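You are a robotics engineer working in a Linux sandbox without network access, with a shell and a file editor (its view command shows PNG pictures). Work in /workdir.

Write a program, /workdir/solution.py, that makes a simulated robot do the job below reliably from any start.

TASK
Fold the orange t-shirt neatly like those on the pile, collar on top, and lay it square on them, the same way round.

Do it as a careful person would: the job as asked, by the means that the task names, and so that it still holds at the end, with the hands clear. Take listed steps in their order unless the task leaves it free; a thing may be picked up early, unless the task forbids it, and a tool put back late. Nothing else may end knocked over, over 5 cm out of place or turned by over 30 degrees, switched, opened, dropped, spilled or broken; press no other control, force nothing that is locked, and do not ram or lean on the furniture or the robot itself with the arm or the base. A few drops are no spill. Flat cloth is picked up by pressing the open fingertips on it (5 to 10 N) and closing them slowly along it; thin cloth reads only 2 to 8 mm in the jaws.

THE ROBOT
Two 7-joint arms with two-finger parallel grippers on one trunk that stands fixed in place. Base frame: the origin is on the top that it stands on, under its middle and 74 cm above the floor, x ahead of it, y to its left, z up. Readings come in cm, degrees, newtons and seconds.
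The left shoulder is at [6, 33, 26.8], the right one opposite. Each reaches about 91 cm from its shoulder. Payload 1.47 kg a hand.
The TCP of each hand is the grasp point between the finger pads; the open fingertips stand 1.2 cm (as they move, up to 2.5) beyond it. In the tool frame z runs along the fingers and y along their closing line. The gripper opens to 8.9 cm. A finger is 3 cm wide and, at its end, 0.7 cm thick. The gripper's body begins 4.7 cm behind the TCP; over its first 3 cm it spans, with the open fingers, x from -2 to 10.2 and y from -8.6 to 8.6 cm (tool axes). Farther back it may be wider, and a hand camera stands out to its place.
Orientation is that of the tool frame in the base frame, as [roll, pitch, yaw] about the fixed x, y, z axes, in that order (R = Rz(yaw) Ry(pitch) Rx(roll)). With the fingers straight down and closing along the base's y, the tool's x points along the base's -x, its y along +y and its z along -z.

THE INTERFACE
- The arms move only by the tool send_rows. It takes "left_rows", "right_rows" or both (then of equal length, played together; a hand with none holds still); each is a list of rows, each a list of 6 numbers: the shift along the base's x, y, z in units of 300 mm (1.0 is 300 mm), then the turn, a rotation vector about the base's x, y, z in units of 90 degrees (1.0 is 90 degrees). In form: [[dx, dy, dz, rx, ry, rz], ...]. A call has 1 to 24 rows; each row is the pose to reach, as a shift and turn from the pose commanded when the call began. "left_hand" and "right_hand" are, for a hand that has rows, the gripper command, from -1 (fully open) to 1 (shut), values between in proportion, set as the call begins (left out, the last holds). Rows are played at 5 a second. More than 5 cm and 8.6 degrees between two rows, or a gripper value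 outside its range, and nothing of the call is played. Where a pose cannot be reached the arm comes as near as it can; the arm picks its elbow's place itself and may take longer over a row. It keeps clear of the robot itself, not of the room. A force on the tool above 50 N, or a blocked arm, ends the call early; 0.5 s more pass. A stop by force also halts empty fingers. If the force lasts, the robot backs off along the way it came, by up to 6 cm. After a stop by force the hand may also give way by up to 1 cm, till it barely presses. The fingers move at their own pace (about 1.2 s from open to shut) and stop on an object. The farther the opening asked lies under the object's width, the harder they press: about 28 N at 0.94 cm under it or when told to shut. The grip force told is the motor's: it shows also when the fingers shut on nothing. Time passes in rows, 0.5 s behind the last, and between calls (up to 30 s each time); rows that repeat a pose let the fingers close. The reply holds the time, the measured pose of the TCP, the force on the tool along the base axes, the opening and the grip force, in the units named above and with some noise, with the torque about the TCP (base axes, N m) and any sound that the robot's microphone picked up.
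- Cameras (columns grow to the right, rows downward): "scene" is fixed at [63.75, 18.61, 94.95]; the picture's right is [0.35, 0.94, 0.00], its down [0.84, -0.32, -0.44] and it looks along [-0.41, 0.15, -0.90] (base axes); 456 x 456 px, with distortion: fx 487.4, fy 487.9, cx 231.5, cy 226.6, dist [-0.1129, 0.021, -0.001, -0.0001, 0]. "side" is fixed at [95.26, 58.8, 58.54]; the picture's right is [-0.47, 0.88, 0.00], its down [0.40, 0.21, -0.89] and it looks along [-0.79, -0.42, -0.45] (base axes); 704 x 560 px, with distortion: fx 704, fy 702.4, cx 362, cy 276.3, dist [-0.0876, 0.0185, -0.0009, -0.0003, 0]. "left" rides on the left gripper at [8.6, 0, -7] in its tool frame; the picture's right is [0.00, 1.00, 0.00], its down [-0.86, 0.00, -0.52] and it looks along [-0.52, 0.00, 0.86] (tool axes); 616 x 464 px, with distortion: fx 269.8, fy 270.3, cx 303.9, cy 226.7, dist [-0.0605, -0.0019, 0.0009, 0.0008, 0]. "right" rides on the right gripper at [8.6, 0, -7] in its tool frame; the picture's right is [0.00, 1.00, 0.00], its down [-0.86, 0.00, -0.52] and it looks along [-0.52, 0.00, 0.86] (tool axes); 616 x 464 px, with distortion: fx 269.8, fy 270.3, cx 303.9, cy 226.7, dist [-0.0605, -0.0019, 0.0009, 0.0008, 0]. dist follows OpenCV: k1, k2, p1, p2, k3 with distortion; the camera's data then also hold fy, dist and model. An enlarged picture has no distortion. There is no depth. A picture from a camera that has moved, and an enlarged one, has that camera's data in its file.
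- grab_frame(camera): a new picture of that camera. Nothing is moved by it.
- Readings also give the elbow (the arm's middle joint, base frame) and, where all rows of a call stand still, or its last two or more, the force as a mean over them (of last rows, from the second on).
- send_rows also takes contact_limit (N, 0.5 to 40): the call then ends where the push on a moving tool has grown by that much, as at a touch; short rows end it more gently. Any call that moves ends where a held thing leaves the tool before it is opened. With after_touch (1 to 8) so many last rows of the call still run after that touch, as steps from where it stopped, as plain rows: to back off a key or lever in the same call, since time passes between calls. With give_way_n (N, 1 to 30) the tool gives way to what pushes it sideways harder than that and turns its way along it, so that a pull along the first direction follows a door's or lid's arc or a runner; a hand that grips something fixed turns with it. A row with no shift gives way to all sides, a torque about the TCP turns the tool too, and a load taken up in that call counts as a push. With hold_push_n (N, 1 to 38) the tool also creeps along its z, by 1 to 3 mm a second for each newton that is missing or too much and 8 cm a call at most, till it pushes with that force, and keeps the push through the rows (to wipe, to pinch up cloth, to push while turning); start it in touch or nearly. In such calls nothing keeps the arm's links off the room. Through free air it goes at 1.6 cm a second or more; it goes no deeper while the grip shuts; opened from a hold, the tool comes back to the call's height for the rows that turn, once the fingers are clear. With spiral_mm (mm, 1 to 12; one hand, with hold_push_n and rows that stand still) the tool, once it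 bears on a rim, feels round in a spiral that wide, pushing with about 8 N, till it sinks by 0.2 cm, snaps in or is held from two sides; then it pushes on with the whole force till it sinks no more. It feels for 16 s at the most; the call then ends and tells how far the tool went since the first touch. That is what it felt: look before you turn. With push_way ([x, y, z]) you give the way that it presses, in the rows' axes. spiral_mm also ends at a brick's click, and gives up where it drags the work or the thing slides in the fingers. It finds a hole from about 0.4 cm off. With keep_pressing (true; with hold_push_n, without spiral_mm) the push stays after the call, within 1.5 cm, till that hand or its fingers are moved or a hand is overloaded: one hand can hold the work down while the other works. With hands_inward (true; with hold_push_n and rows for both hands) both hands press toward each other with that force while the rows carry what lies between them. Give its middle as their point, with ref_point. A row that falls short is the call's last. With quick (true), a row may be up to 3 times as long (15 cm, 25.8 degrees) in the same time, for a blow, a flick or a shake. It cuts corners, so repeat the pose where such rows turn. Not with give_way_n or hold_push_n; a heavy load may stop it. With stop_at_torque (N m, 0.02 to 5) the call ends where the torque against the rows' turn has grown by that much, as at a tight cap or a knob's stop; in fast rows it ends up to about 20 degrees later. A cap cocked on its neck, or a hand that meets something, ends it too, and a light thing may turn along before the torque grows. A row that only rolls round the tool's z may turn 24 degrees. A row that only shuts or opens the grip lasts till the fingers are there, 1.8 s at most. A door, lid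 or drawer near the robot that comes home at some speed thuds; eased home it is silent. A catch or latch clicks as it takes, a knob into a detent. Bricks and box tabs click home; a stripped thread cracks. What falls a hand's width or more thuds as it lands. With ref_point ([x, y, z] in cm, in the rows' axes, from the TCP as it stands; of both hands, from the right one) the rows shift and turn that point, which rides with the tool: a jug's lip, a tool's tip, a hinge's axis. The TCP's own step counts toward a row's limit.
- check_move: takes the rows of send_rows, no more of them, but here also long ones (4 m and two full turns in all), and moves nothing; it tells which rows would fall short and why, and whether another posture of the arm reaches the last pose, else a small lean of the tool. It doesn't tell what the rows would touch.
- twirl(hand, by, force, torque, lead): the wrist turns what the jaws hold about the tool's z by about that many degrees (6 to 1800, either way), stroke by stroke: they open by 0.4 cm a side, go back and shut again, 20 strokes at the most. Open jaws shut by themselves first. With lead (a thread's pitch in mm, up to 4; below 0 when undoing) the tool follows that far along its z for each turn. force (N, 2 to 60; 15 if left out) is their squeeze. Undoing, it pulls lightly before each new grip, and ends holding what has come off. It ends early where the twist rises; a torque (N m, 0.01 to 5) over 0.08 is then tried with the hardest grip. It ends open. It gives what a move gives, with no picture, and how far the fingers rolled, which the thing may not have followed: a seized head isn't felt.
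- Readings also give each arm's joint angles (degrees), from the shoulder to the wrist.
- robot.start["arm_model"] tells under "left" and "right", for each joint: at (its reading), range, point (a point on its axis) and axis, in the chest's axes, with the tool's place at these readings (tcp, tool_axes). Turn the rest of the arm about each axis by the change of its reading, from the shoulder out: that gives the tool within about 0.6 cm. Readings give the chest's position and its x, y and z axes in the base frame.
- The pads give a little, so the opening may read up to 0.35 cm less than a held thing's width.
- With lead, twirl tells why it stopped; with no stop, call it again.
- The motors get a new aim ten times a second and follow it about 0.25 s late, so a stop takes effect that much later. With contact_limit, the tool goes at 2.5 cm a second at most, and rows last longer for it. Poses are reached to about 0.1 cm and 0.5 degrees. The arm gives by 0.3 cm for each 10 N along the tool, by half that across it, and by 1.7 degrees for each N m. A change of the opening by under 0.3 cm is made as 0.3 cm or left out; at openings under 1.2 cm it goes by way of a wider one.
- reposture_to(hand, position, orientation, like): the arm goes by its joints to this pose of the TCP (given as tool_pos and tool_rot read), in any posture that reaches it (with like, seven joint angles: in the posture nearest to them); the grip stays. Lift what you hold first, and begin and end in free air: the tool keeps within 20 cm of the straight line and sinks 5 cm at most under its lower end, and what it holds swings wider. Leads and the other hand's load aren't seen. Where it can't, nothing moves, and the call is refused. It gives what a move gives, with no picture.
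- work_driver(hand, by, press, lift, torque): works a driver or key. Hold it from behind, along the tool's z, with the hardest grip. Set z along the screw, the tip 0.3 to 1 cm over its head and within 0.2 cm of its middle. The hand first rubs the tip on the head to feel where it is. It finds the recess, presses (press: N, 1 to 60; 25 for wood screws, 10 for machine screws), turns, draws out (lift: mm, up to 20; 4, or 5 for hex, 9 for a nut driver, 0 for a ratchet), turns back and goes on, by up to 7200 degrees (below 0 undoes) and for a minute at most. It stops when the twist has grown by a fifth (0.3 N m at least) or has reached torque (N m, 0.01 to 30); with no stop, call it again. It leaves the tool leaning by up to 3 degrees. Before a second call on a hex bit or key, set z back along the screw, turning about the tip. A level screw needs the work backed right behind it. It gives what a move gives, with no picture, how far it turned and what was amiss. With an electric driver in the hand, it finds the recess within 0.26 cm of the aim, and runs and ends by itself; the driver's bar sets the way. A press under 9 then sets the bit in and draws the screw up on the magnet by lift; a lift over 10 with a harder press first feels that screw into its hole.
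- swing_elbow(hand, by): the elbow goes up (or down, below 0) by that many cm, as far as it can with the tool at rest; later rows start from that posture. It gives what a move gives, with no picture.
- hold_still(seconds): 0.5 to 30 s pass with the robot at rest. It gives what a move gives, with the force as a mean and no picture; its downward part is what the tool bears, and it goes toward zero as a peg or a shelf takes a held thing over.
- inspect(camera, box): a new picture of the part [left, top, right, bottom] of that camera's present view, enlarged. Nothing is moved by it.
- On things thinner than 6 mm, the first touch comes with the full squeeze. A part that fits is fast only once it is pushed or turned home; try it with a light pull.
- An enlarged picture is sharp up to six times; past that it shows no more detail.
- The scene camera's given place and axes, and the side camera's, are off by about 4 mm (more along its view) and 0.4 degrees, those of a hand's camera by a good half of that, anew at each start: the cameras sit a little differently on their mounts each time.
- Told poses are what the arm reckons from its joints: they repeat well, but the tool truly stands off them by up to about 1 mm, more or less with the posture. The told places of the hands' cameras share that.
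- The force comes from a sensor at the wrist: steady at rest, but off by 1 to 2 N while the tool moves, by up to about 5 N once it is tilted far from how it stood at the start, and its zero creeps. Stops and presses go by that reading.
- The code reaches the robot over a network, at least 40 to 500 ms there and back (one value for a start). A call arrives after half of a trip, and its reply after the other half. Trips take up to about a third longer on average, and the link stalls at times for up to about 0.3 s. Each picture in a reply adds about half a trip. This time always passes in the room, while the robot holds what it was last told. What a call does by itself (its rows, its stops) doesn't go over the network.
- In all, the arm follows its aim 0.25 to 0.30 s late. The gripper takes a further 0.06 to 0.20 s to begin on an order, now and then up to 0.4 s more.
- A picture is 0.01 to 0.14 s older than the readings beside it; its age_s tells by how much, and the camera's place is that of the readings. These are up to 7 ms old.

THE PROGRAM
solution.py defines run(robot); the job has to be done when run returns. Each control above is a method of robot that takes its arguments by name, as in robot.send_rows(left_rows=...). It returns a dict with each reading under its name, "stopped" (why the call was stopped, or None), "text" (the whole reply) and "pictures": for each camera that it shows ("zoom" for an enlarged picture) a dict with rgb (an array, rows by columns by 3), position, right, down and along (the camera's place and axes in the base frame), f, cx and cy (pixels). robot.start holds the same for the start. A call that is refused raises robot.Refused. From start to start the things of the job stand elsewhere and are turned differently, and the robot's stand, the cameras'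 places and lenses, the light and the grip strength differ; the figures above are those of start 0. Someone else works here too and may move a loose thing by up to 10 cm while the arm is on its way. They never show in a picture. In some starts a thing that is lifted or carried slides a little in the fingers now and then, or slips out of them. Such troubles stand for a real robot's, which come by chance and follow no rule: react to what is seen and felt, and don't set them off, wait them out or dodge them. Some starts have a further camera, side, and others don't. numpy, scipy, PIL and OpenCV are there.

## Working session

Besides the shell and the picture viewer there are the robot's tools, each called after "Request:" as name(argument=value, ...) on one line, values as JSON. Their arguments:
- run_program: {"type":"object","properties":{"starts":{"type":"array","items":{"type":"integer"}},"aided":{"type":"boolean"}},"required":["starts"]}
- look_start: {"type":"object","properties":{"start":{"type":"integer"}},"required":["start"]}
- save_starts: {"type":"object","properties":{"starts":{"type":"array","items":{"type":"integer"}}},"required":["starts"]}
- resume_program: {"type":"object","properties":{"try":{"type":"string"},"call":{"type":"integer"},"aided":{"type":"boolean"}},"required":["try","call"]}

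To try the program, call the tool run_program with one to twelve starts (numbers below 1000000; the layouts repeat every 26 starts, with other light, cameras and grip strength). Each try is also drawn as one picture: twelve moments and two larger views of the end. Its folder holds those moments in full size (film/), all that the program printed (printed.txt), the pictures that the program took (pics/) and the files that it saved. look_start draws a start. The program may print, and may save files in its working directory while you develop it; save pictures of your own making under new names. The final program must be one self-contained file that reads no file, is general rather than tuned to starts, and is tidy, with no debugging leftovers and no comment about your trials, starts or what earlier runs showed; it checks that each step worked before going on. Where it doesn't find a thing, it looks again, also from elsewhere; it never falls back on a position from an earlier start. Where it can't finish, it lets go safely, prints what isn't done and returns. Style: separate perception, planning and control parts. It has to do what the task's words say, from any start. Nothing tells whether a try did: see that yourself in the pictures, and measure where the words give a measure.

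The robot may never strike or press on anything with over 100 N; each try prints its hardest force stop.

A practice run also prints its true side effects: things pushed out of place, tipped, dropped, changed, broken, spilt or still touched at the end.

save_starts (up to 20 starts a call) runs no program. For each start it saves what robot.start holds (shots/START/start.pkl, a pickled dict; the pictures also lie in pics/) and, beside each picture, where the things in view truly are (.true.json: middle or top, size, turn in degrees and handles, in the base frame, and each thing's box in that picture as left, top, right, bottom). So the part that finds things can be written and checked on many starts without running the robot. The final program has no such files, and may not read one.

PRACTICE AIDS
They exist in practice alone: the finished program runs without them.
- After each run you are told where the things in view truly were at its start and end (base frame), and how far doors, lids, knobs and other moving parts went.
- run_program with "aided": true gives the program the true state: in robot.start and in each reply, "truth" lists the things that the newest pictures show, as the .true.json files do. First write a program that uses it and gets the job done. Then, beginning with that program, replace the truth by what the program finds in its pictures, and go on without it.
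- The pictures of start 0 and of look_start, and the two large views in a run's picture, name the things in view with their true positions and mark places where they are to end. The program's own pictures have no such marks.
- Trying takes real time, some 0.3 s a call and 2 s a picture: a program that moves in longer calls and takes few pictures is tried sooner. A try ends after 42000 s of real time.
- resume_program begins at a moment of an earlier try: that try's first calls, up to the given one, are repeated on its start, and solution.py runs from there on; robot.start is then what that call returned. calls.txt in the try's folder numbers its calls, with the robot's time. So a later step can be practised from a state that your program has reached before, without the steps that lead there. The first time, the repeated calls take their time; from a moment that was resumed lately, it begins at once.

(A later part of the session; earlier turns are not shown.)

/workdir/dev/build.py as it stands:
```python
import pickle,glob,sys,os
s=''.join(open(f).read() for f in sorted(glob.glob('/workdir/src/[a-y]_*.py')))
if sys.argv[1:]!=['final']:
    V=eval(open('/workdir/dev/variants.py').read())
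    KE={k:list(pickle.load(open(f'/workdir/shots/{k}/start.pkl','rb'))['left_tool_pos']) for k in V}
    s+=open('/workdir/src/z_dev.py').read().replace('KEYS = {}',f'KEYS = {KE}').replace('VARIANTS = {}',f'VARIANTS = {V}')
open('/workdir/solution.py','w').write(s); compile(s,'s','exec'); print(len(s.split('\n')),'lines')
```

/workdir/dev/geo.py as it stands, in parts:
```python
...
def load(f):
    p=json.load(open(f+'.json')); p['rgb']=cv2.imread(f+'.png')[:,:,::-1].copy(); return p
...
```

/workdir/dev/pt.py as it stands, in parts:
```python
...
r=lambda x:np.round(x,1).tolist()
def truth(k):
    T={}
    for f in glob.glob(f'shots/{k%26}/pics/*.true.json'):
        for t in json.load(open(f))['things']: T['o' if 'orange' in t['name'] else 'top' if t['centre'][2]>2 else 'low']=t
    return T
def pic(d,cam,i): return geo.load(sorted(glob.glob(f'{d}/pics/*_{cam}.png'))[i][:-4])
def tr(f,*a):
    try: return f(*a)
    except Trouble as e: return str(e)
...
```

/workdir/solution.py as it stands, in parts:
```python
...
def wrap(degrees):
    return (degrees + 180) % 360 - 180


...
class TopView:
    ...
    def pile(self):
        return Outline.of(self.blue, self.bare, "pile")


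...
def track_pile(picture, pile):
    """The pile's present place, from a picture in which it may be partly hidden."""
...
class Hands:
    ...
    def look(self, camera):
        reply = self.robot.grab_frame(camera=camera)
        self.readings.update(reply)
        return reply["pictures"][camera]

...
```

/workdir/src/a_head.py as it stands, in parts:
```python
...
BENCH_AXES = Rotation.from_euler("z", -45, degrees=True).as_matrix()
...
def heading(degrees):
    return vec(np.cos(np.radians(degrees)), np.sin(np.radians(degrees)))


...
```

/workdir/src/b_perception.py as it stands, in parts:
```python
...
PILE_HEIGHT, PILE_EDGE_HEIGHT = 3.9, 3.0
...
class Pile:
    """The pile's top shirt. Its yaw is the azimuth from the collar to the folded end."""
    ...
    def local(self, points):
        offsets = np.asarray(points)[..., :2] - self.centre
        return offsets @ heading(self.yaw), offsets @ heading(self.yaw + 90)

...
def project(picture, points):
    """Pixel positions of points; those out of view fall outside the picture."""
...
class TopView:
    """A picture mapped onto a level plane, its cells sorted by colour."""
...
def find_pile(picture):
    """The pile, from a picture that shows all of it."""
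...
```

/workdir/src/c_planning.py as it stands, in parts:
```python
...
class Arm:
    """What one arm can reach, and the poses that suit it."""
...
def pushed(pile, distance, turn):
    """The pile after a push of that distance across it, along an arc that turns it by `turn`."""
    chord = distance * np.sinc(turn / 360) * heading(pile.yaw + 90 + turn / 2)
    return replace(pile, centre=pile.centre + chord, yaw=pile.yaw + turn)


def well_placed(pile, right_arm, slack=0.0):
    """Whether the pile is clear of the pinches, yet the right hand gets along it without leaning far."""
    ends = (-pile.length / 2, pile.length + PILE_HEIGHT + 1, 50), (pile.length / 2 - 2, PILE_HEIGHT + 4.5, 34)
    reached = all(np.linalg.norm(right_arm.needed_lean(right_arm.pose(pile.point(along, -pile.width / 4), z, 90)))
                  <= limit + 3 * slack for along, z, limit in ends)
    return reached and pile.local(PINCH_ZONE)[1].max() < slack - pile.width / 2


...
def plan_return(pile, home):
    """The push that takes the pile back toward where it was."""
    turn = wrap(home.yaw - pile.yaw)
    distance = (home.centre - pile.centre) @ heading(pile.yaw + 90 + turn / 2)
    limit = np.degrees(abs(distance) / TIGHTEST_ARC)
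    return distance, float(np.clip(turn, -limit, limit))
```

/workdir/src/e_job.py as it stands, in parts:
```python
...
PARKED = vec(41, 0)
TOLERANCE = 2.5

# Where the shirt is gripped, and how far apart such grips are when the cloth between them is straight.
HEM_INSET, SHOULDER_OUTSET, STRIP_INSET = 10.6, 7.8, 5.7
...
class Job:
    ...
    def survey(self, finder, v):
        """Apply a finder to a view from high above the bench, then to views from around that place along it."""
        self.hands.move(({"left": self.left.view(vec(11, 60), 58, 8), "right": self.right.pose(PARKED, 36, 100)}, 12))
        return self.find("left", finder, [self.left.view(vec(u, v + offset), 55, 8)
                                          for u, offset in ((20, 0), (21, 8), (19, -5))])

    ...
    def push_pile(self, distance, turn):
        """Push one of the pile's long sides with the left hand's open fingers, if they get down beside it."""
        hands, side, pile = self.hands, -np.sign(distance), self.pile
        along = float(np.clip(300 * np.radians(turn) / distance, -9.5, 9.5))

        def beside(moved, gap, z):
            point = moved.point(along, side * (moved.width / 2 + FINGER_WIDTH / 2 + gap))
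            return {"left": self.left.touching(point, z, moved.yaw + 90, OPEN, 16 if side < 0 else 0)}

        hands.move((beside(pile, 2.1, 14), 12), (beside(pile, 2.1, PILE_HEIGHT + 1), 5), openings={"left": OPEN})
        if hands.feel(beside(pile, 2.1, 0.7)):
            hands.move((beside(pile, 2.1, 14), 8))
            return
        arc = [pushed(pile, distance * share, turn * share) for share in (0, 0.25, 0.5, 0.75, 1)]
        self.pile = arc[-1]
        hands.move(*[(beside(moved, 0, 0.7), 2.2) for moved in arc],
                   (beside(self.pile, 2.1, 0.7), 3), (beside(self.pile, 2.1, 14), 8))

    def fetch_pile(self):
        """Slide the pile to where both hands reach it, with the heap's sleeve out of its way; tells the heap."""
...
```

```bash
cd /workdir && grep -hoE " w0\.[01][0-9]? | w-?0\.0 " runs/*/log.txt | sort | uniq -c; cat > /tmp/pf.py <<'E'
import sys,pickle; sys.path.insert(0,'dev')
from pt import *
exec(open('src/c_planning.py').read())
for k in range(26):
    st=pickle.load(open(f'shots/{k}/start.pkl','rb')); T=truth(k)
    if 'top' not in T: print(k,'no truth'); continue
    R=Arm(BENCH_AXES.T@(np.array(st['chest position'])+st['arm_model']['right']['point'][1]))
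    P=Pile((BENCH_AXES.T@T['top']['centre'])[:2],T['top']['yaw']-45,27.3,35.2); p=tr(plan_fetch,P,R); Q=pushed(P,*p)
    print(k,r(P.centre),P.yaw,well_placed(P,R,1.7),p,r(Q.centre),Q.yaw)
E
python3 /tmp/pf.py; python3 dev/build.py; (timeout 500 python3 dev/lrun.py 12 c=1.5 > /tmp/o5.txt 2>&1 &  timeout 500 python3 dev/lrun.py 8 c=1.5 > /tmp/o20.txt 2>&1; wait); cat /tmp/o5.txt /tmp/o20.txt; grep -A12 Traceback /tmp/l12/log.txt /tmp/l8/log.txt; grep push_pile /tmp/l12/log.txt | cut -c1-200 | head
```

```text
     45  w0.0 
      4  w0.16 
0 [7.7, 82.0] 2.0 False (-16, 12) [9.9, 66.1] 14.0
1 [9.8, 77.6] 12.0 False (-11, 0) [12.0, 66.9] 12.0
2 [6.1, 51.3] -3.0 False (9, 15) [5.4, 60.3] 12.0
3 [10.0, 75.9] -9.0 False (-10, 21) [10.3, 66.0] 12.0
4 [2.5, 81.1] 22.0 False (-17, -6) [8.0, 65.0] 16.0
5 [10.0, 71.2] 8.0 False (-5, 6) [10.9, 66.3] 14.0
6 [10.3, 75.7] -5.0 False (-10, 15) [10.7, 65.8] 10.0
7 [6.5, 71.6] -7.0 False (-8, 18) [6.8, 63.6] 11.0
8 [5.3, 75.6] 10.0 False (-11, 3) [7.5, 64.8] 13.0
9 [11.2, 80.6] 17.0 False (-14, -6) [14.6, 67.0] 11.0
10 [1.2, 81.7] 21.0 False (-17, -6) [6.5, 65.5] 15.0
11 [11.4, 77.4] 14.0 False (-11, -3) [13.8, 66.7] 11.0
12 [11.7, 50.2] 3.0 False (12, 6) [10.5, 62.1] 9.0
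13 [1.6, 77.3] 14.0 False (-13, 3) [5.1, 64.8] 17.0
14 [3.9, 81.2] 1.0 False (-16, 15) [6.2, 65.5] 16.0
15 [6.4, 73.8] -2.0 False (-9, 15) [7.2, 64.9] 13.0
16 [10.0, 78.6] -10.0 False (-13, 21) [10.2, 65.7] 11.0
17 [1.6, 80.6] -12.0 False (-17, 30) [2.4, 63.8] 18.0
18 [11.5, 74.3] -9.0 False (-9, 18) [11.5, 65.4] 9.0
19 [11.7, 76.2] 10.0 False (-10, 0) [13.4, 66.3] 10.0
20 [13.4, 75.4] 9.0 False (-9, 0) [14.8, 66.6] 9.0
21 [12.7, 78.6] 6.0 False (-12, 3) [14.2, 66.7] 9.0
22 [8.5, 77.4] -1.0 False (-12, 12) [9.5, 65.4] 11.0
23 [9.2, 80.5] -11.0 False (-15, 24) [9.5, 65.6] 13.0
24 [12.2, 77.3] -4.0 False (-11, 15) [12.9, 66.3] 11.0
25 no truth
988 lines
  ! t=25.8 right post -0.2 2
  ! t=27.1 right post -1.0 2
  ! t=41.9 right post 0.7 2
  ! t=42.1 right post 0.2 2
  ! t=52.4 right post 0.9 2
  ! t=54.1 right post 0.7 2
  ! t=84.2 right post 0.4 2
  ! t=87.1 right post 0.2 2
Not done: the shirt is 3.0 cm off an edge of the pile; the folded shirt is not wholly in view
12 t 106 {'x': (np.float64(10.9), np.float64(14.9)), 'y': (np.float64(-1.6), np.float64(-1.4)), 'size': (31.8, 37.7), 'ang': 4.9, 'fill': np.float64(0.79), 'neck': [0.5, 14.7, 8.1], 'top': 12.9}
  ! t=44.2 right post 0.7 2
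  ! t=54.7 right post 1.0 2
  ! t=86.9 right post 0.7 2
  ! t=87.1 right post 0.7 2
Not done: the shirt is 3.8 cm off an edge of the pile
8 t 105 {'x': (np.float64(-1.9), np.float64(2.1)), 'y': (np.float64(-3.6), np.float64(-0.2)), 'size': (32.5, 40.5), 'ang': -0.4, 'fill': np.float64(0.887), 'neck': [0.7, 16.2, 4.0], 'top': 12.5}
t=5.7 fetch_pile/push_pile | l [15.1,31.9,6.5] L16 F[0.0,0.0,0.0] w8.9 el-16 j7 115 
t=7.4 fetch_pile/push_pile/feel | l [15.1,31.9,2.3] L16 F[0.0,0.0,0.0] w8.9 el-12 j7 125 
t=10.5 fetch_pile/push_pile | l [15.7,45.3,15.6] L16 F[0.0,0.0,0.0] w8.9 el-19 j7 91 
t=95.6 return_pile/push_pile | l [11.0,79.6,6.4] L0 F[0.0,0.0,0.0] w8.9 el1 j7 17 
t=97.3 return_pile/push_pile/feel | l [11.0,79.6,2.1] L0 F[0.0,0.0,0.0] w8.9 el1 j7 16 
t=100.4 return_pile/push_pile | l [13.9,68.5,15.4] L0 F[0.0,0.0,0.0] w8.9 el-4 j7 26 
```

```bash
cd /workdir && for d in runs/014_* runs/015_* runs/016_* runs/017_* runs/018_*; do echo "== $d"; grep -E "plan_|look|_pile " $d/log.txt | sed -E 's/own.*size None//; s/^ +//' | uniq | grep -vE "^look (left|right) *$" | awk '!s[$0]++' | cut -c1-90 | grep -v "look right" | tr '\n' ';' | sed 's/look left *//g'; echo; done; cat dev/test_clear.py | head -30
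```

```text
== runs/014_start9

== runs/015_start1
> find_pile Pile [9.8, 77.4] 12.0 27.3x35.2;> plan_fetch -7 0;t=7.8 fetch_pile/push_pile | l [7.6,87.9,15.3] L0 F[0.3,-0.1,0.8] w8.88 el-7 j7 29 ;> track_pile Pile [12.2, 70.0] 15.3 27.3x35.2;top [12.1,70.1] 15 low [10.5,70.2] 13;t=81.7 lay_on_pile | l [9.6,37.3,40.7] L0 F[0.2,-0.4,-0.6] w0.8 el-26 j7 150 | r [28.3,37.;t=85.9 lay_on_pile | l [-7.4,74.8,40.8] L0 F[-0.1,-0.4,-0.6] w0.72 el-17 j7 28 | r [-2.5,5;> track_pile Pile [12.4, 70.4] 15.3 27.3x35.2;t=90.4 lay_on_pile | l [25.3,84.1,8.0] L6 F[-0.6,-0.9,0.7] w0.72 el-1 j7 51 | r [30.1,66.1;> plan_return 7.5 -3.3;t=98.7 return_pile/push_pile | l [12.1,59.7,15.7] L16 F[0.1,-0.3,0.3] w8.88 el-17 j7 77 ;t=99.8 return_pile | l [11.9,71.2,41.1] L15 F[-0.1,-0.3,-0.3] w8.88 el-14 j7 53 ;top [10.7,77.2] 11 low [9.3,76.0] 10;
== runs/015_start2
> find_pile Pile [6.3, 51.6] -2.9 27.3x35.4;> plan_fetch 9 6;t=8.2 fetch_pile/push_pile | l [10.7,43.1,15.6] L16 F[-0.1,0.4,0.0] w8.88 el-21 j7 62 ;> track_pile Pile [6.6, 60.6] 3.1 27.3x35.4;
== runs/015_start20
> find_pile Pile [13.4, 75.6] 8.9 27.1x35.1;> plan_fetch -7 0;t=8.3 fetch_pile/push_pile | l [11.7,86.0,15.1] L0 F[-0.3,0.4,-0.8] w8.88 el-7 j7 33 ;> track_pile Pile [15.2, 68.4] 11.5 27.1x35.1;top [15.2,68.2] 11 low [13.6,67.9] 9;t=97.0 lay_on_pile | l [9.4,37.1,40.7] L0 F[0.1,0.2,-0.6] w0.72 el-26 j7 150 | r [27.8,37.;t=101.4 lay_on_pile | l [-4.0,74.1,40.7] L0 F[-0.1,-0.1,-0.2] w0.67 el-16 j7 28 | r [-0.4,;> track_pile Pile [14.6, 68.2] 11.3 27.1x35.1;t=106.4 lay_on_pile | l [28.4,80.6,8.2] L5 F[-1.5,-0.4,1.1] w0.72 el-0 j7 52 | r [31.9,62.;> plan_return 7.5 -2.4;t=115.1 return_pile/push_pile | l [14.2,57.8,15.7] L16 F[-0.8,0.2,0.2] w8.88 el-16 j7 78 ;t=116.4 return_pile | l [14.3,69.0,41.1] L14 F[-0.4,0.4,-0.4] w8.88 el-14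 j7 53 ;top [14.4,75.3] 7 low [12.7,73.9] 7;
== runs/015_start24
> find_pile Pile [12.2, 77.2] -4.3 27.5x35.5;> plan_fetch -7 15;t=9.2 fetch_pile/push_pile | l [-0.0,86.0,15.2] L0 F[0.1,0.4,0.6] w8.88 el-9 j7 21 ;> track_pile Pile [13.4, 70.1] 12.9 27.5x35.5;top [13.6,70.0] 14 low [12.0,69.9] 11;top [13.6,69.9] 14 low [12.0,69.9] 11;t=97.7 lay_on_pile | l [8.6,36.9,40.9] L1 F[0.1,0.3,-0.7] w0.69 el-27 j7 153 | r [28.2,37.;t=102.1 lay_on_pile | l [-6.3,75.8,41.0] L1 F[0.1,-0.1,-0.6] w0.64 el-16 j7 26 | r [-1.7,5;> track_pile Pile [13.4, 69.8] 13.4 27.5x35.5;t=107.3 lay_on_pile | l [26.7,83.2,8.0] L7 F[-0.8,-0.3,1.4] w0.69 el-1 j7 49 | r [31.4,64.;> plan_return 7.5 -17.1;t=116.2 return_pile/push_pile | l [1.9,59.9,15.5] L17 F[-0.4,0.4,0.5] w8.88 el-24 j7 52 ;t=117.5 return_pile | l [12.2,70.7,41.0] L14 F[0.1,0.6,-0.3] w8.88 el-15 j7 36 ;top [13.4,76.7] -6 low [11.6,76.9] -5;
== runs/015_start4
> find_pile Pile [3.2, 81.4] 21.4 27.7x35.6;> plan_fetch -17 -6;t=10.5 fetch_pile/push_pile | l [5.6,83.0,15.3] L0 F[-0.1,0.1,0.2] w8.87 el-9 j7 35 ;> track_pile Pile [9.0, 65.5] 17.6 27.7x35.6;top [8.3,65.1] 18 low [6.8,65.3] 15;t=99.2 lay_on_pile | l [10.2,36.3,41.0] L0 F[-0.1,0.1,-1.2] w0.72 el-25 j7 150 | r [28.3,3;t=104.0 lay_on_pile | l [-10.8,68.8,41.0] L1 F[0.1,-0.1,-0.6] w0.72 el-20 j7 32 | r [-5.3,;> track_pile Pile [8.2, 65.8] 17.7 27.7x35.6;t=109.9 lay_on_pile | l [20.9,79.3,7.9] L0 F[-1.2,-0.2,0.9] w0.72 el-3 j7 53 | r [26.4,61.;> plan_return 16.5 3.7;t=119.6 return_pile/push_pile | l [10.1,64.9,15.4] L17 F[-1.1,-0.1,-0.8] w8.84 el-15 j7 81;t=121.2 return_pile | l [5.0,75.2,41.3] L15 F[-0.7,-0.0,0.1] w8.84 el-15 j7 54 ;top [3.5,80.9] 20 low [3.0,78.8] 18;
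== runs/016_start9
> find_pile Pile [11.2, 80.5] 16.8 27.2x35.1;
== runs/017_start13
> find_pile Pile [1.9, 77.3] 13.9 27.6x35.4;> plan_fetch -10 3;t=10.7 fetch_pile/push_pile | l [-2.1,84.3,15.1] L0 F[0.1,0.3,0.1] w8.89 el-11 j7 29 ;> track_pile Pile [5.3, 67.5] 18.8 27.6x35.4;top [5.1,67.3] 19 low [3.6,67.7] 17;t=108.5 lay_on_pile | l [8.4,37.1,40.0] L1 F[-0.1,0.2,-0.6] w0.62 el-27 j7 148 | r [27.1,3;t=113.0 lay_on_pile | l [-15.4,70.6,40.1] L1 F[-0.1,0.1,-0.4] w0.62 el-21 j7 27 | r [-9.2,;> track_pile Pile [5.1, 67.6] 19.2 27.6x35.4;t=118.2 lay_on_pile | l [16.0,81.5,8.1] L1 F[-1.1,-0.3,1.2] w0.62 el-4 j7 48 | r [22.1,64.;
== runs/017_start2
> find_pile Pile [6.3, 51.6] -2.9 27.3x35.4;> plan_fetch 9 6;t=8.2 fetch_pile/push_pile | l [10.7,43.1,15.6] L16 F[-0.2,0.4,-0.2] w8.88 el-22 j7 62 ;> track_pile Pile [6.5, 60.6] 3.3 27.3x35.4;top [6.4,60.2] 3 low [4.7,59.7] 1;t=95.9 lay_on_pile | l [10.9,35.7,40.1] L0 F[-0.2,0.4,-0.8] w0.73 el-23 j7 145 | r [26.6,3;t=100.5 lay_on_pile | l [-12.3,67.6,40.1] L0 F[0.6,0.4,-0.6] w0.73 el-21 j7 15 | r [-11.5,;top [6.3,60.3] 3 low [4.7,59.8] 1;> track_pile Pile [6.2, 60.2] 3.2 27.3x35.4;t=105.6 lay_on_pile | l [21.1,69.2,8.1] L15 F[-0.8,0.4,0.5] w0.73 el-3 j7 56 | r [21.8,53.;
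== runs/017_start20
> find_pile Pile [13.4, 75.6] 8.8 27.2x35.1;> plan_fetch -8 0;t=8.8 fetch_pile/push_pile | l [11.9,85.1,15.2] L0 F[0.2,0.1,0.5] w8.88 el-7 j7 34 ;> track_pile Pile [15.1, 67.4] 11.1 27.2x35.1;
== runs/017_start5
> find_pile Pile [10.3, 72.0] 7.8 27.5x35.7;> plan_fetch -2 3;t=9.1 fetch_pile/push_pile | l [-0.4,85.9,15.1] L0 F[0.0,-0.1,0.0] w8.87 el-12 j7 26 ;> track_pile Pile [11.3, 70.0] 13.8 27.5x35.7;top [10.9,69.3] 14 low [9.4,69.2] 11;t=96.5 lay_on_pile | l [8.4,37.1,40.3] L1 F[-0.3,0.1,-0.9] w0.71 el-24 j7 140 | r [28.1,37;t=100.9 lay_on_pile | l [-9.3,75.3,40.3] L1 F[0.2,0.2,-0.5] w0.71 el-18 j7 26 | r [-4.6,56;> track_pile Pile [10.8, 69.6] 13.7 27.5x35.7;t=105.8 lay_on_pile | l [23.5,83.2,8.2] L17 F[-2.5,-1.0,3.4] w0.77 el-1 j7 64 | r [28.2,64;
== runs/017_start9
> find_pile Pile [11.2, 80.5] 16.7 27.2x35.2;> plan_fetch -13 -6;t=9.2 fetch_pile/push_pile | l [13.4,85.7,15.2] L0 F[0.0,-0.4,0.3] w8.87 el-5 j7 34 ;> track_pile Pile [15.0, 67.1] 13.8 27.2x35.2;top [15.0,67.3] 14 low [13.4,67.3] 11;t=90.7 lay_on_pile | l [11.8,36.4,39.7] L0 F[0.2,-0.1,-1.0] w0.76 el-25 j7 152 | r [25.0,3;t=94.6 lay_on_pile | l [-4.5,69.3,39.7] L0 F[0.1,-0.5,-0.9] w0.76 el-19 j7 34 | r [-1.2,56;> track_pile Pile [15.2, 67.4] 13.4 27.2x35.2;t=99.3 lay_on_pile | l [28.5,77.6,7.9] L14 F[-1.6,-1.1,2.5] w0.76 el1 j7 66 | r [31.7,65.0;
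== runs/018_start12
> find_pile Pile [12.0, 50.4] 3.4 27.4x35.3;> plan_fetch 11 0;t=10.6 fetch_pile/push_pile | l [12.4,43.7,15.6] L16 F[0.6,0.1,0.5] w8.88 el-23 j7 86 ;> track_pile Pile [11.9, 61.1] 2.2 27.4x35.3;top [11.7,61.0] 2 low [9.8,59.9] 1;t=96.2 lay_on_pile | l [8.6,35.6,40.0] L1 F[0.2,0.4,-1.5] w0.69 el-31 j7 167 | r [25.2,36.;t=100.2 lay_on_pile | l [-6.9,69.1,40.0] L1 F[0.1,0.1,-1.4] w0.64 el-25 j7 29 | r [-6.1,52;top [11.7,61.2] 3 low [9.8,60.0] 1;> track_pile Pile [11.5, 61.4] 2.5 27.4x35.3;t=105.6 lay_on_pile | l [26.2,70.7,8.4] L20 F[-1.2,0.5,0.5] w0.64 el6 j7 43 | r [27.0,54.0;> plan_return -11.0 0.9;t=117.1 return_pile/push_pile | l [10.5,67.9,15.2] L1 F[0.4,0.1,-0.9] w8.88 el-5 j7 22 ;top [12.3,50.1] 4 low [10.6,49.8] 3;> plan_return 0.2 0.0;
== runs/018_start17
> find_pile Pile [1.8, 81.2] -12.4 27.5x35.3;> plan_fetch -17 30;t=11.9 fetch_pile/push_pile | l [-11.6,78.6,8.4] L0 F[0.1,-0.3,-0.1] w8.89 el-13 j7 16 ;t=13.5 fetch_pile/push_pile | l [-11.5,78.6,15.2] L0 F[0.2,-0.4,-0.1] w8.89 el-14 j7 20 ;> track_pile Pile [4.0, 65.6] 22.4 27.5x35.3;> plan_fetch -2 0;t=20.2 fetch_pile/push_pile | l [-2.0,80.2,15.3] L0 F[0.1,-0.3,0.1] w8.89 el-10 j7 32 ;> track_pile Pile [4.9, 64.0] 23.0 27.5x35.3;top [4.8,63.1] 23 low [3.5,63.9] 21;top [4.8,63.1] 24 low [3.5,63.9] 21;t=101.9 lay_on_pile | l [9.8,36.4,39.8] L0 F[0.2,-0.5,-0.7] w0.76 el-29 j7 158 | r [27.4,3;t=105.7 lay_on_pile | l [-15.7,65.4,39.8] L0 F[0.0,-0.4,-0.9] w0.72 el-29 j7 44 | r [-8.9,;> track_pile Pile [4.0, 63.1] 23.5 27.5x35.3;t=110.3 lay_on_pile | l [14.1,77.6,8.2] L22 F[-0.7,-0.6,0.0] w0.72 el1 j7 53 | r [21.1,61.;> plan_return 18.3 -35.9;t=121.4 return_pile/push_pile | l [-11.0,65.5,15.5] L16 F[0.0,-0.6,0.1] w8.89 el-18 j7 -9 ;top [4.2,78.8] -20 low [2.3,77.7] -19;> plan_return 0.6 0.0;
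== runs/018_start20
> find_pile Pile [13.4, 75.6] 8.8 27.2x35.1;> plan_fetch -9 0;top [13.4,75.4] 9 low [11.7,75.1] 6;t=22.8 fetch_pile/push_pile | l [12.1,84.2,15.4] L0 F[-0.4,0.4,1.0] w8.88 el-10 j7 42 ;> track_pile Pile [15.6, 66.5] 11.3 27.2x35.1;top [15.6,66.5] 12 low [13.9,66.1] 9;t=108.2 lay_on_pile | l [10.0,36.6,39.8] L0 F[-0.4,0.1,-0.6] w0.72 el-19 j7 133 | r [25.9,;t=112.1 lay_on_pile | l [-4.0,71.2,39.8] L0 F[-0.1,0.1,-0.9] w0.72 el-17 j7 30 | r [-0.9,5;> track_pile Pile [15.0, 66.4] 11.7 27.2x35.1;t=117.9 lay_on_pile | l [28.0,77.7,8.5] L13 F[-0.4,-0.8,0.4] w0.72 el-1 j7 70 | r [31.1,62;> plan_return 9.4 -2.9;t=128.4 return_pile/push_pile | l [14.4,57.7,15.6] L16 F[0.1,0.5,0.9] w8.88 el-15 j7 76 ;top [14.3,75.4] 7 low [12.6,74.1] 6;> plan_return 0.0 0.0;
== runs/018_start24
> find_pile Pile [12.3, 77.2] -4.4 27.5x35.3;> plan_fetch -11 15;top [12.2,77.3] -4 low [10.6,78.6] -7;t=26.6 fetch_pile/push_pile | l [2.6,82.3,15.1] L0 F[-0.1,-0.4,-1.0] w8.88 el-13 j7 34 ;> track_pile Pile [13.5, 66.0] 12.6 27.5x35.3;top [13.6,66.0] 13 low [12.0,65.9] 11;t=106.8 lay_on_pile | l [10.5,36.9,40.0] L0 F[-0.1,0.2,-0.8] w0.69 el-25 j7 148 | r [26.0,;t=110.7 lay_on_pile | l [-6.3,69.9,39.9] L0 F[0.1,0.1,-0.5] w0.69 el-19 j7 30 | r [-2.8,55;> track_pile Pile [13.4, 65.9] 13.2 27.5x35.3;t=115.7 lay_on_pile | l [26.1,77.2,8.5] L14 F[-0.8,0.1,0.8] w0.69 el1 j7 64 | r [29.8,62.4;> plan_return 11.4 -17.6;t=126.3 return_pile/push_pile | l [2.8,59.9,15.7] L16 F[-0.1,0.3,0.0] w8.88 el-21 j7 44 ;top [13.5,76.2] -8 low [11.6,76.4] -7;> plan_return 0.3 0.0;
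== runs/018_start6
> find_pile Pile [10.9, 76.0] -4.8 27.3x35.1;> plan_fetch -10 15;t=12.8 fetch_pile/push_pile | l [0.7,82.0,15.1] L0 F[-0.6,0.1,0.2] w8.87 el-12 j7 27 ;> track_pile Pile [12.2, 66.0] 12.2 27.3x35.1;top [11.5,65.5] 13 low [10.0,65.4] 10;t=99.5 lay_on_pile | l [9.3,36.5,39.7] L0 F[-0.3,-0.1,-0.6] w0.71 el-26 j7 147 | r [26.0,3;t=103.5 lay_on_pile | l [-7.6,70.8,39.6] L0 F[-0.1,-0.2,-0.4] w0.71 el-19 j7 28 | r [-3.9,;> track_pile Pile [11.3, 66.2] 12.6 27.3x35.1;t=108.6 lay_on_pile | l [24.1,78.2,8.4] L15 F[-1.1,-0.4,0.6] w0.71 el1 j7 61 | r [27.8,62.;> plan_return 9.7 -17.4;t=120.1 return_pile/push_pile | l [-0.2,58.9,15.6] L16 F[-0.0,0.3,0.2] w8.87 el-24 j7 44 ;top [11.6,75.0] -9 low [9.7,75.3] -10;> plan_return -0.5 0.0;

def run(robot):
    job = Job(robot); h = job.hands
    job.go_high(); job.pile = P = job.survey(find_pile, 70)
    def t(name, *legs):
        try: h.move(*legs)
        except Trouble as e: log('FAIL', name, e)
        else: log('ok', name)
    t('near', ({'left': job.left.pose(vec(24, 20), 25, 74)}, 12))
    job.go_high()
    for u, z in ((12, 58), (5, 40), (9, 27), (35, 14)):
        t('shoulder', ({"left": job.left.pose(vec(u, 68), z + 3, 90), "right": job.right.pose(vec(u, 15), z, 175, (min(0, u - 18) * 1.3, 0))}, 10))
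    t('view', ({"right": job.right.view(vec(17, 22), 38, 100)}, 12))
    for span in (15, 12):
        def both(point, z, yaw, pitch=0):
            a = heading(yaw + 90)
            ps = {"left": job.left.pose(point + a * span / 2, z, yaw + 90), "right": job.right.pose(point - a * span / 2, z, yaw + 90, 32 * a)}
            return {k: h.arms[k].tipped(p, -pitch * heading(yaw)) for k, p in ps.items()}
        t('apart', ({'left': job.left.view(vec(20, 54), 50, 90), 'right': job.right.view(vec(20, 27), 48, 90)}, 12))
        t(f'{span} pinch', (both(vec(18, 42), 14, 90), 10))
        t(f'{span} hang', (both(vec(18, 37), 40, 90), 10))
        Q = Pile(vec(12, 68), 12, 27.3, 35.2)
        t(f'{span} carry', (both(vec(17, 47), 40, 70), 8), (both(Q.point(-7, -4), 40, 31), 8), (both(Q.point(-18, 0), 40, 12), 8))
        t(f'{span} lay', (both(Q.point(-3, 0), 23, 12, 15), 8), (both(Q.point(16, 0), 13, 12, 50), 8))
        t('off', ({"right": shifted(h.aim["right"], 0, -25, 22)}, 12), ({"left": job.over_pile(), "right": job.right.pose(PARKED, 36, 100)}, 12))
```

```bash
cd /workdir && python3 - <<'E'
def sub(f,a,b):
    s=open(f).read(); assert a in s,(f,a); open(f,'w').write(s.replace(a,b))
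sub('src/c_planning.py','''    """The push that takes the pile back toward where it was."""
    turn = wrap(home.yaw - pile.yaw)
''','''    """The push that takes the pile back toward where it was; the pile turns a third farther than the fingers."""
    turn = 0.75 * wrap(home.yaw - pile.yaw)
''')
sub('src/e_job.py','2.1, 0.7)','2.1, PUSH_HEIGHT)'); sub('src/e_job.py','0, 0.7), 2.2','0, PUSH_HEIGHT), 2.2')
sub('src/e_job.py','TOLERANCE = 2.5\n','TOLERANCE = 2.5\nPUSH_HEIGHT = 0.35\n')
open('dev/variants.py','w').write('{17:{},23:{},16:{},3:{},14:{},10:{},18:dict(PUSH_HEIGHT=0.7),22:dict(PUSH_HEIGHT=0.7),2:{},12:{}}')
E
python3 dev/build.py; cat >> solution.py <<'E'

def _do(job):
    job.fetch_pile(); job.hands.look('left')
    job.push_pile(*plan_return(job.pile, job.home)); job.pile = job.survey(lambda p: track_pile(p, job.pile), 62); job.undone = []
Job.do = _do
E
```

```text
989 lines
```

Request:
run_program(starts=[17,23,16,3,14,10,18,22,2,12], aided=true)

```text
start 17: the program ran to its end; ended at 39 s after 21 calls; force stops 0; side effects: none; picture: runs/022_start17/film.png
truly, at the start (base frame, cm): orange t-shirt middle [36.9, 19.9, 2.8], its own corners (two of the hem, then the upper outer ends) [[46.3, 17.2, 0.1], [40.8, 27.4, 1.8], [50.4, 13.4, 0.1], [22.3, 14.5, 0.1]], the middle of its top edge [36.6, 35.9, 1.3], 18% lying open; folded t-shirt middle [58.1, 55.9, 2.9], turned 33.0 degrees; folded t-shirt middle [57.7, 57.4, 0.9], turned 30.0 degrees
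truly, at the end (base frame, cm): orange t-shirt middle [38.9, 37.7, 2.5], its own corners (two of the hem, then the upper outer ends) [[47.8, 30.2, 0.2], [44.5, 43.4, 1.4], [54.4, 29.4, 0.1], [23.3, 35.7, 0.1]], the middle of its top edge [43.0, 51.7, 2.3], 17% lying open
The shirt lies folded on the pile.

start 23: the program ran to its end; ended at 28 s after 16 calls; force stops 0; side effects: ts pile was pushed out of place; picture: runs/022_start23/film.png
truly, at the start (base frame, cm): orange t-shirt middle [31.5, 23.8, 2.8], its own corners (two of the hem, then the upper outer ends) [[41.3, 23.2, 0.1], [33.7, 32.0, 1.8], [46.0, 20.4, 0.1], [18.4, 15.5, 0.1]], the middle of its top edge [27.8, 39.4, 1.3], 18% lying open; folded t-shirt middle [63.4, 50.4, 2.9], turned 34.0 degrees
truly, at the end (base frame, cm): orange t-shirt middle [31.5, 23.6, 2.5], its own corners (two of the hem, then the upper outer ends) [[41.3, 23.2, 0.1], [33.4, 31.2, 1.1], [46.1, 20.4, 0.1], [18.4, 15.5, 0.1]], the middle of its top edge [28.2, 39.3, 1.5], 17% lying open
Not done: the pile is not back in its place

start 16: the program ran to its end; ended at 37 s after 21 calls; force stops 0; side effects: ts pile was pushed out of place; picture: runs/022_start16/film.png
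truly, at the start (base frame, cm): orange t-shirt middle [35.5, 18.3, 2.8], its own corners (two of the hem, then the upper outer ends) [[44.7, 15.0, 0.1], [39.9, 25.6, 1.8], [48.4, 11.0, 0.1], [20.5, 13.9, 0.1]], the middle of its top edge [36.1, 34.3, 1.3], 18% lying open; folded t-shirt middle [62.7, 48.5, 2.9], turned 35.0 degrees; folded t-shirt middle [62.4, 50.2, 0.9], turned 32.0 degrees
truly, at the end (base frame, cm): orange t-shirt middle [35.2, 17.8, 2.6], its own corners (two of the hem, then the upper outer ends) [[44.7, 15.0, 0.1], [39.5, 23.7, 2.0], [48.8, 11.2, 0.1], [20.5, 13.9, 0.1]], the middle of its top edge [35.7, 30.3, 1.8], 16% lying open
Not done: the pile is not back in its place

start 3: the program ran to its end; ended at 31 s after 16 calls; force stops 0; side effects: ts pile was pushed out of place; picture: runs/022_start3/film.png
truly, at the start (base frame, cm): orange t-shirt middle [36.3, 16.6, 2.8], its own corners (two of the hem, then the upper outer ends) [[45.6, 19.6, 0.1], [35.3, 25.0, 1.8], [51.0, 18.7, 0.1], [27.1, 4.0, 0.1]], the middle of its top edge [27.1, 29.7, 1.3], 18% lying open; folded t-shirt middle [60.8, 46.6, 2.9], turned 36.0 degrees; folded t-shirt middle [60.5, 48.4, 0.9], turned 34.0 degrees
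truly, at the end (base frame, cm): orange t-shirt middle [36.3, 16.7, 2.5], its own corners (two of the hem, then the upper outer ends) [[45.7, 19.6, 0.1], [35.7, 25.2, 1.8], [51.1, 18.8, 0.1], [27.1, 4.0, 0.1]], the middle of its top edge [27.0, 29.7, 1.3], 18% lying open
Not done: the pile is not back in its place

start 14: the program ran to its end; ended at 26 s after 16 calls; force stops 0; side effects: ts pile was pushed out of place; picture: runs/022_start14/film.png
truly, at the start (base frame, cm): orange t-shirt middle [30.1, 23.5, 2.8], its own corners (two of the hem, then the upper outer ends) [[39.5, 20.8, 0.1], [34.0, 31.1, 1.8], [43.5, 17.0, 0.1], [15.5, 18.1, 0.1]], the middle of its top edge [29.7, 39.5, 1.3], 18% lying open; folded t-shirt middle [60.2, 54.7, 2.9], turned 46.0 degrees; folded t-shirt middle [59.5, 56.5, 0.9], turned 43.0 degrees
truly, at the end (base frame, cm): orange t-shirt middle [30.0, 23.2, 2.7], its own corners (two of the hem, then the upper outer ends) [[39.5, 20.8, 0.1], [33.5, 30.1, 1.2], [43.7, 17.1, 0.1], [15.5, 18.1, 0.1]], the middle of its top edge [29.7, 37.0, 3.0], 16% lying open
Not done: the pile is not back in its place

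start 10: the program ran to its end; ended at 26 s after 16 calls; force stops 0; side effects: ts pile was pushed out of place; picture: runs/022_start10/film.png
truly, at the start (base frame, cm): orange t-shirt middle [40.8, 18.2, 2.8], its own corners (two of the hem, then the upper outer ends) [[50.2, 15.6, 0.1], [44.6, 25.8, 1.8], [54.2, 11.8, 0.1], [26.2, 12.8, 0.1]], the middle of its top edge [40.3, 34.2, 1.3], 18% lying open; folded t-shirt middle [58.6, 56.9, 2.9], turned 66.0 degrees; folded t-shirt middle [58.0, 58.3, 0.9], turned 63.0 degrees
truly, at the end (base frame, cm): orange t-shirt middle [40.5, 17.6, 2.6], its own corners (two of the hem, then the upper outer ends) [[50.3, 15.5, 0.1], [44.0, 24.0, 1.4], [55.0, 12.2, 0.1], [26.1, 12.7, 0.1]], the middle of its top edge [38.9, 30.2, 1.8], 16% lying open
Not done: the pile is not back in its place

start 18: the program ran to its end; ended at 28 s after 16 calls; force stops 0; side effects: ts pile was pushed out of place; picture: runs/022_start18/film.png
truly, at the start (base frame, cm): orange t-shirt middle [30.1, 26.3, 2.8], its own corners (two of the hem, then the upper outer ends) [[39.8, 25.0, 0.1], [32.9, 34.3, 1.8], [44.3, 21.8, 0.1], [16.4, 19.0, 0.1]], the middle of its top edge [27.5, 42.1, 1.3], 18% lying open; folded t-shirt middle [60.7, 44.4, 2.9], turned 36.0 degrees; folded t-shirt middle [60.4, 46.2, 0.9], turned 34.0 degrees
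truly, at the end (base frame, cm): orange t-shirt middle [30.0, 25.9, 2.4], its own corners (two of the hem, then the upper outer ends) [[39.8, 25.0, 0.1], [32.0, 32.7, 1.2], [44.3, 21.6, 0.1], [16.4, 19.0, 0.1]], the middle of its top edge [28.2, 42.1, 1.4], 17% lying open
Not done: the pile is not back in its place

start 22: the program ran to its end; ended at 29 s after 16 calls; force stops 0; side effects: ts pile was pushed out of place; picture: runs/022_start22/film.png
truly, at the start (base frame, cm): orange t-shirt middle [31.6, 23.6, 2.8], its own corners (two of the hem, then the upper outer ends) [[41.3, 22.5, 0.1], [34.2, 31.7, 1.8], [45.9, 19.4, 0.1], [18.1, 16.0, 0.1]], the middle of its top edge [28.6, 39.4, 1.3], 17% lying open; folded t-shirt middle [60.7, 48.7, 2.9], turned 44.0 degrees; folded t-shirt middle [60.2, 50.6, 0.9], turned 41.0 degrees
truly, at the end (base frame, cm): orange t-shirt middle [31.6, 23.4, 2.5], its own corners (two of the hem, then the upper outer ends) [[41.3, 22.5, 0.1], [33.7, 30.6, 1.5], [45.9, 19.4, 0.1], [18.1, 15.9, 0.1]], the middle of its top edge [29.2, 38.9, 1.8], 17% lying open
Not done: the pile is not back in its place

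start 2: the program ran to its end; ended at 26 s after 15 calls; force stops 0; side effects: none; picture: runs/022_start2/film.png
truly, at the start (base frame, cm): orange t-shirt middle [18.7, 0.2, 2.8], its own corners (two of the hem, then the upper outer ends) [[28.4, 1.4, 0.1], [19.4, 8.7, 1.8], [33.6, -0.5, 0.1], [7.4, -10.4, 0.1]], the middle of its top edge [12.1, 14.8, 1.3], 18% lying open; folded t-shirt middle [40.6, 32.0, 2.9], turned 42.0 degrees; folded t-shirt middle [40.3, 34.0, 0.9], turned 40.0 degrees
truly, at the end (base frame, cm): orange t-shirt middle [18.7, 0.2, 2.8], its own corners (two of the hem, then the upper outer ends) [[28.4, 1.4, 0.1], [19.4, 8.7, 1.8], [33.6, -0.5, 0.1], [7.4, -10.4, 0.1]], the middle of its top edge [12.1, 14.8, 1.3], 18% lying open
The shirt lies folded on the pile.

start 12: the program ran to its end; ended at 27 s after 15 calls; force stops 0; side effects: none; picture: runs/022_start12/film.png
truly, at the start (base frame, cm): orange t-shirt middle [20.7, 0.4, 2.8], its own corners (two of the hem, then the upper outer ends) [[30.4, 1.1, 0.1], [21.8, 8.8, 1.8], [35.5, -1.1, 0.1], [8.7, -9.6, 0.1]], the middle of its top edge [14.9, 15.4, 1.3], 18% lying open; folded t-shirt middle [43.8, 27.2, 2.9], turned 48.0 degrees; folded t-shirt middle [42.9, 28.7, 0.9], turned 46.0 degrees
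truly, at the end (base frame, cm): orange t-shirt middle [20.7, 0.4, 2.8], its own corners (two of the hem, then the upper outer ends) [[30.4, 1.1, 0.1], [21.8, 8.8, 1.8], [35.5, -1.1, 0.1], [8.7, -9.6, 0.1]], the middle of its top edge [14.9, 15.4, 1.3], 18% lying open
The shirt lies folded on the pile.
```

```bash
cd /workdir; for k in 17 23 16 3 14 10 18 22 2 12; do echo "== $k"; grep -E "plan_|look left|_pile Pile|feel" runs/022_start$k/log.txt | sed -E 's/own.*size None//; s/^ +//; s/look left *//; s/t=[0-9.]+ [a-z_/]*feel \| l (\[[^]]*\]) L[0-9]+ (F[^ ]*).* j7 -?[0-9]+ ?(.{0,8}).*/feel \1 \2 \3/' | grep . | uniq | tr '\n' ';'; echo; done
```

```text
== 17
> find_pile Pile [1.8, 81.2] -12.4 27.5x35.3;> plan_fetch -17 30;feel [-3.5,100.2,1.5] F[-0.1,-0.4,0.0] ;> track_pile Pile [3.9, 65.4] 22.3 27.5x35.3;> plan_fetch -2 0;feel [-2.7,81.5,1.6] F[-0.1,0.2,0.1] ;> track_pile Pile [4.9, 63.9] 23.1 27.5x35.3;> plan_return 17.7 -26.7;feel [4.9,44.9,2.3] F[2.1,-0.1,9.7] ;> track_pile Pile [2.6, 81.2] -9.5 27.5x35.3;
== 23
> find_pile Pile [9.7, 80.2] -11.4 27.2x35.1;> plan_fetch -14 24;feel [4.3,98.9,1.7] F[0.5,0.8,1.3] ;> track_pile Pile [10.6, 65.8] 15.1 27.2x35.1;> plan_return 14.4 -19.9;feel [8.3,47.4,2.7] F[-0.1,-0.2,5.9] stopped ;> track_pile Pile [10.6, 65.8] 15.1 27.2x35.1;
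== 16
> find_pile Pile [10.2, 79.0] -9.9 27.9x35.7;> plan_fetch -13 24;feel [3.8,98.0,1.6] F[-0.1,-0.9,1.1] ;> track_pile Pile [11.8, 66.7] 18.3 27.9x35.7;> plan_fetch -2 0;feel [6.3,83.4,1.6] F[0.0,-0.1,0.1] ;> track_pile Pile [12.6, 64.9] 18.5 27.9x35.7;> plan_return 14.4 -21.3;feel [10.9,45.7,2.9] F[-0.1,-0.8,3.9] stopped ;> track_pile Pile [12.6, 65.0] 18.3 27.9x35.7;
== 3
> find_pile Pile [10.4, 75.6] -8.7 27.1x34.9;> plan_fetch -10 21;feel [3.6,94.0,1.6] F[-0.2,0.1,0.1] ;> track_pile Pile [11.7, 64.7] 15.0 27.1x34.9;> plan_return 10.9 -17.8;feel [8.1,46.0,2.5] F[-1.1,0.1,4.8] stopped ;> track_pile Pile [11.8, 64.7] 15.1 27.1x34.9;
== 14
> find_pile Pile [4.5, 81.2] 0.5 27.8x35.4;> plan_fetch -16 15;feel [-0.6,98.7,1.7] F[-0.4,-0.0,1.5] ;> track_pile Pile [7.6, 65.5] 17.9 27.8x35.4;> plan_return 16.1 -13.0;feel [9.0,47.5,2.6] F[-0.7,-0.8,4.7] stopped ;> track_pile Pile [7.6, 65.5] 17.9 27.8x35.4;
== 10
> find_pile Pile [1.7, 82.0] 20.7 27.6x35.1;> plan_fetch -18 -3;feel [-3.7,98.7,1.7] F[0.1,0.0,3.3] ;> track_pile Pile [8.4, 65.2] 20.3 27.6x35.1;> plan_return 18.1 0.2;feel [14.7,48.9,3.0] F[-0.5,-1.3,5.3] stopped ;> track_pile Pile [8.4, 65.3] 20.4 27.6x35.1;
== 18
> find_pile Pile [11.8, 74.2] -8.7 27.0x35.0;> plan_fetch -9 18;feel [4.9,92.6,2.0] F[0.0,0.0,0.1] ;> track_pile Pile [12.7, 64.7] 10.9 27.0x35.0;> plan_return 9.5 -14.7;feel [8.1,46.5,2.8] F[-1.1,-0.6,5.7] stopped ;> track_pile Pile [12.7, 64.7] 10.9 27.0x35.0;
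== 22
> find_pile Pile [8.9, 77.5] -1.5 28.2x36.1;> plan_fetch -12 15;feel [2.8,95.3,1.9] F[-0.1,-0.0,0.2] ;> track_pile Pile [10.9, 65.9] 15.9 28.2x36.1;> plan_return 11.8 -13.1;feel [10.3,47.3,2.8] F[-0.4,-1.0,5.0] stopped ;> track_pile Pile [10.9, 65.8] 15.9 28.2x36.1;
== 2
> find_pile Pile [6.3, 51.6] -2.9 27.3x35.4;> plan_fetch 9 15;feel [14.1,33.9,1.9] F[0.4,-0.1,-0.4] ;> track_pile Pile [5.0, 60.2] 14.5 27.3x35.4;> plan_return -8.7 -13.1;feel [8.3,79.0,1.6] F[-0.1,0.4,0.6] ;> track_pile Pile [5.6, 51.4] -0.2 27.3x35.4;
== 12
> find_pile Pile [12.0, 50.4] 3.4 27.3x35.3;> plan_fetch 12 3;feel [14.3,33.2,1.9] F[0.3,-0.1,0.1] ;> track_pile Pile [10.8, 62.1] 7.5 27.3x35.3;> plan_return -11.8 -3.1;feel [9.8,79.4,1.6] F[0.1,0.0,-0.1] ;> track_pile Pile [12.5, 50.0] 6.8 27.3x35.3;
```

```bash
cd /workdir && cat > /tmp/pp.py <<'E'
import sys; sys.path.insert(0,'dev')
from pt import *
I=[]
for k in (22,16,14,18):
    p=pic(f'runs/022_start{k}','left',1); P=find_pile(p); T=TopView(p,PILE_EDGE_HEIGHT); o=T.pile(); S=11
    a,c=np.meshgrid(np.arange(-23,23,1/S),np.arange(-19,19,1/S),indexing='ij'); pts=P.centre+a[...,None]*heading(P.yaw)+c[...,None]*heading(P.yaw+90)
    col,row=project(p,np.concatenate([pts,np.full(a.shape+(1,),3.0)],-1)); im=cv2.remap(p['rgb'],col,row,cv2.INTER_CUBIC)[:,:,::-1].copy()
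    x,y=P.local(o.points)
    for i in range(0,len(x),3): cv2.circle(im,(int((y[i]+19)*S),int((x[i]+23)*S)),1,(0,0,255),-1)
    w=T.warmth; print(k,r([P.width,P.length]),'warmth bare',np.median(w[T.bare]).round(2),'blue',np.median(w[T.blue]).round(2))
    I.append(im)
cv2.imwrite('out/a.png',np.hstack(I))
E
python3 /tmp/pp.py
```

```text
22 [28.2, 36.1] warmth bare 0.09 blue -0.57
16 [27.9, 35.7] warmth bare 0.16 blue -0.44
14 [27.8, 35.4] warmth bare 0.19 blue -0.44
18 [27.0, 35.0] warmth bare 0.32 blue -0.29
```

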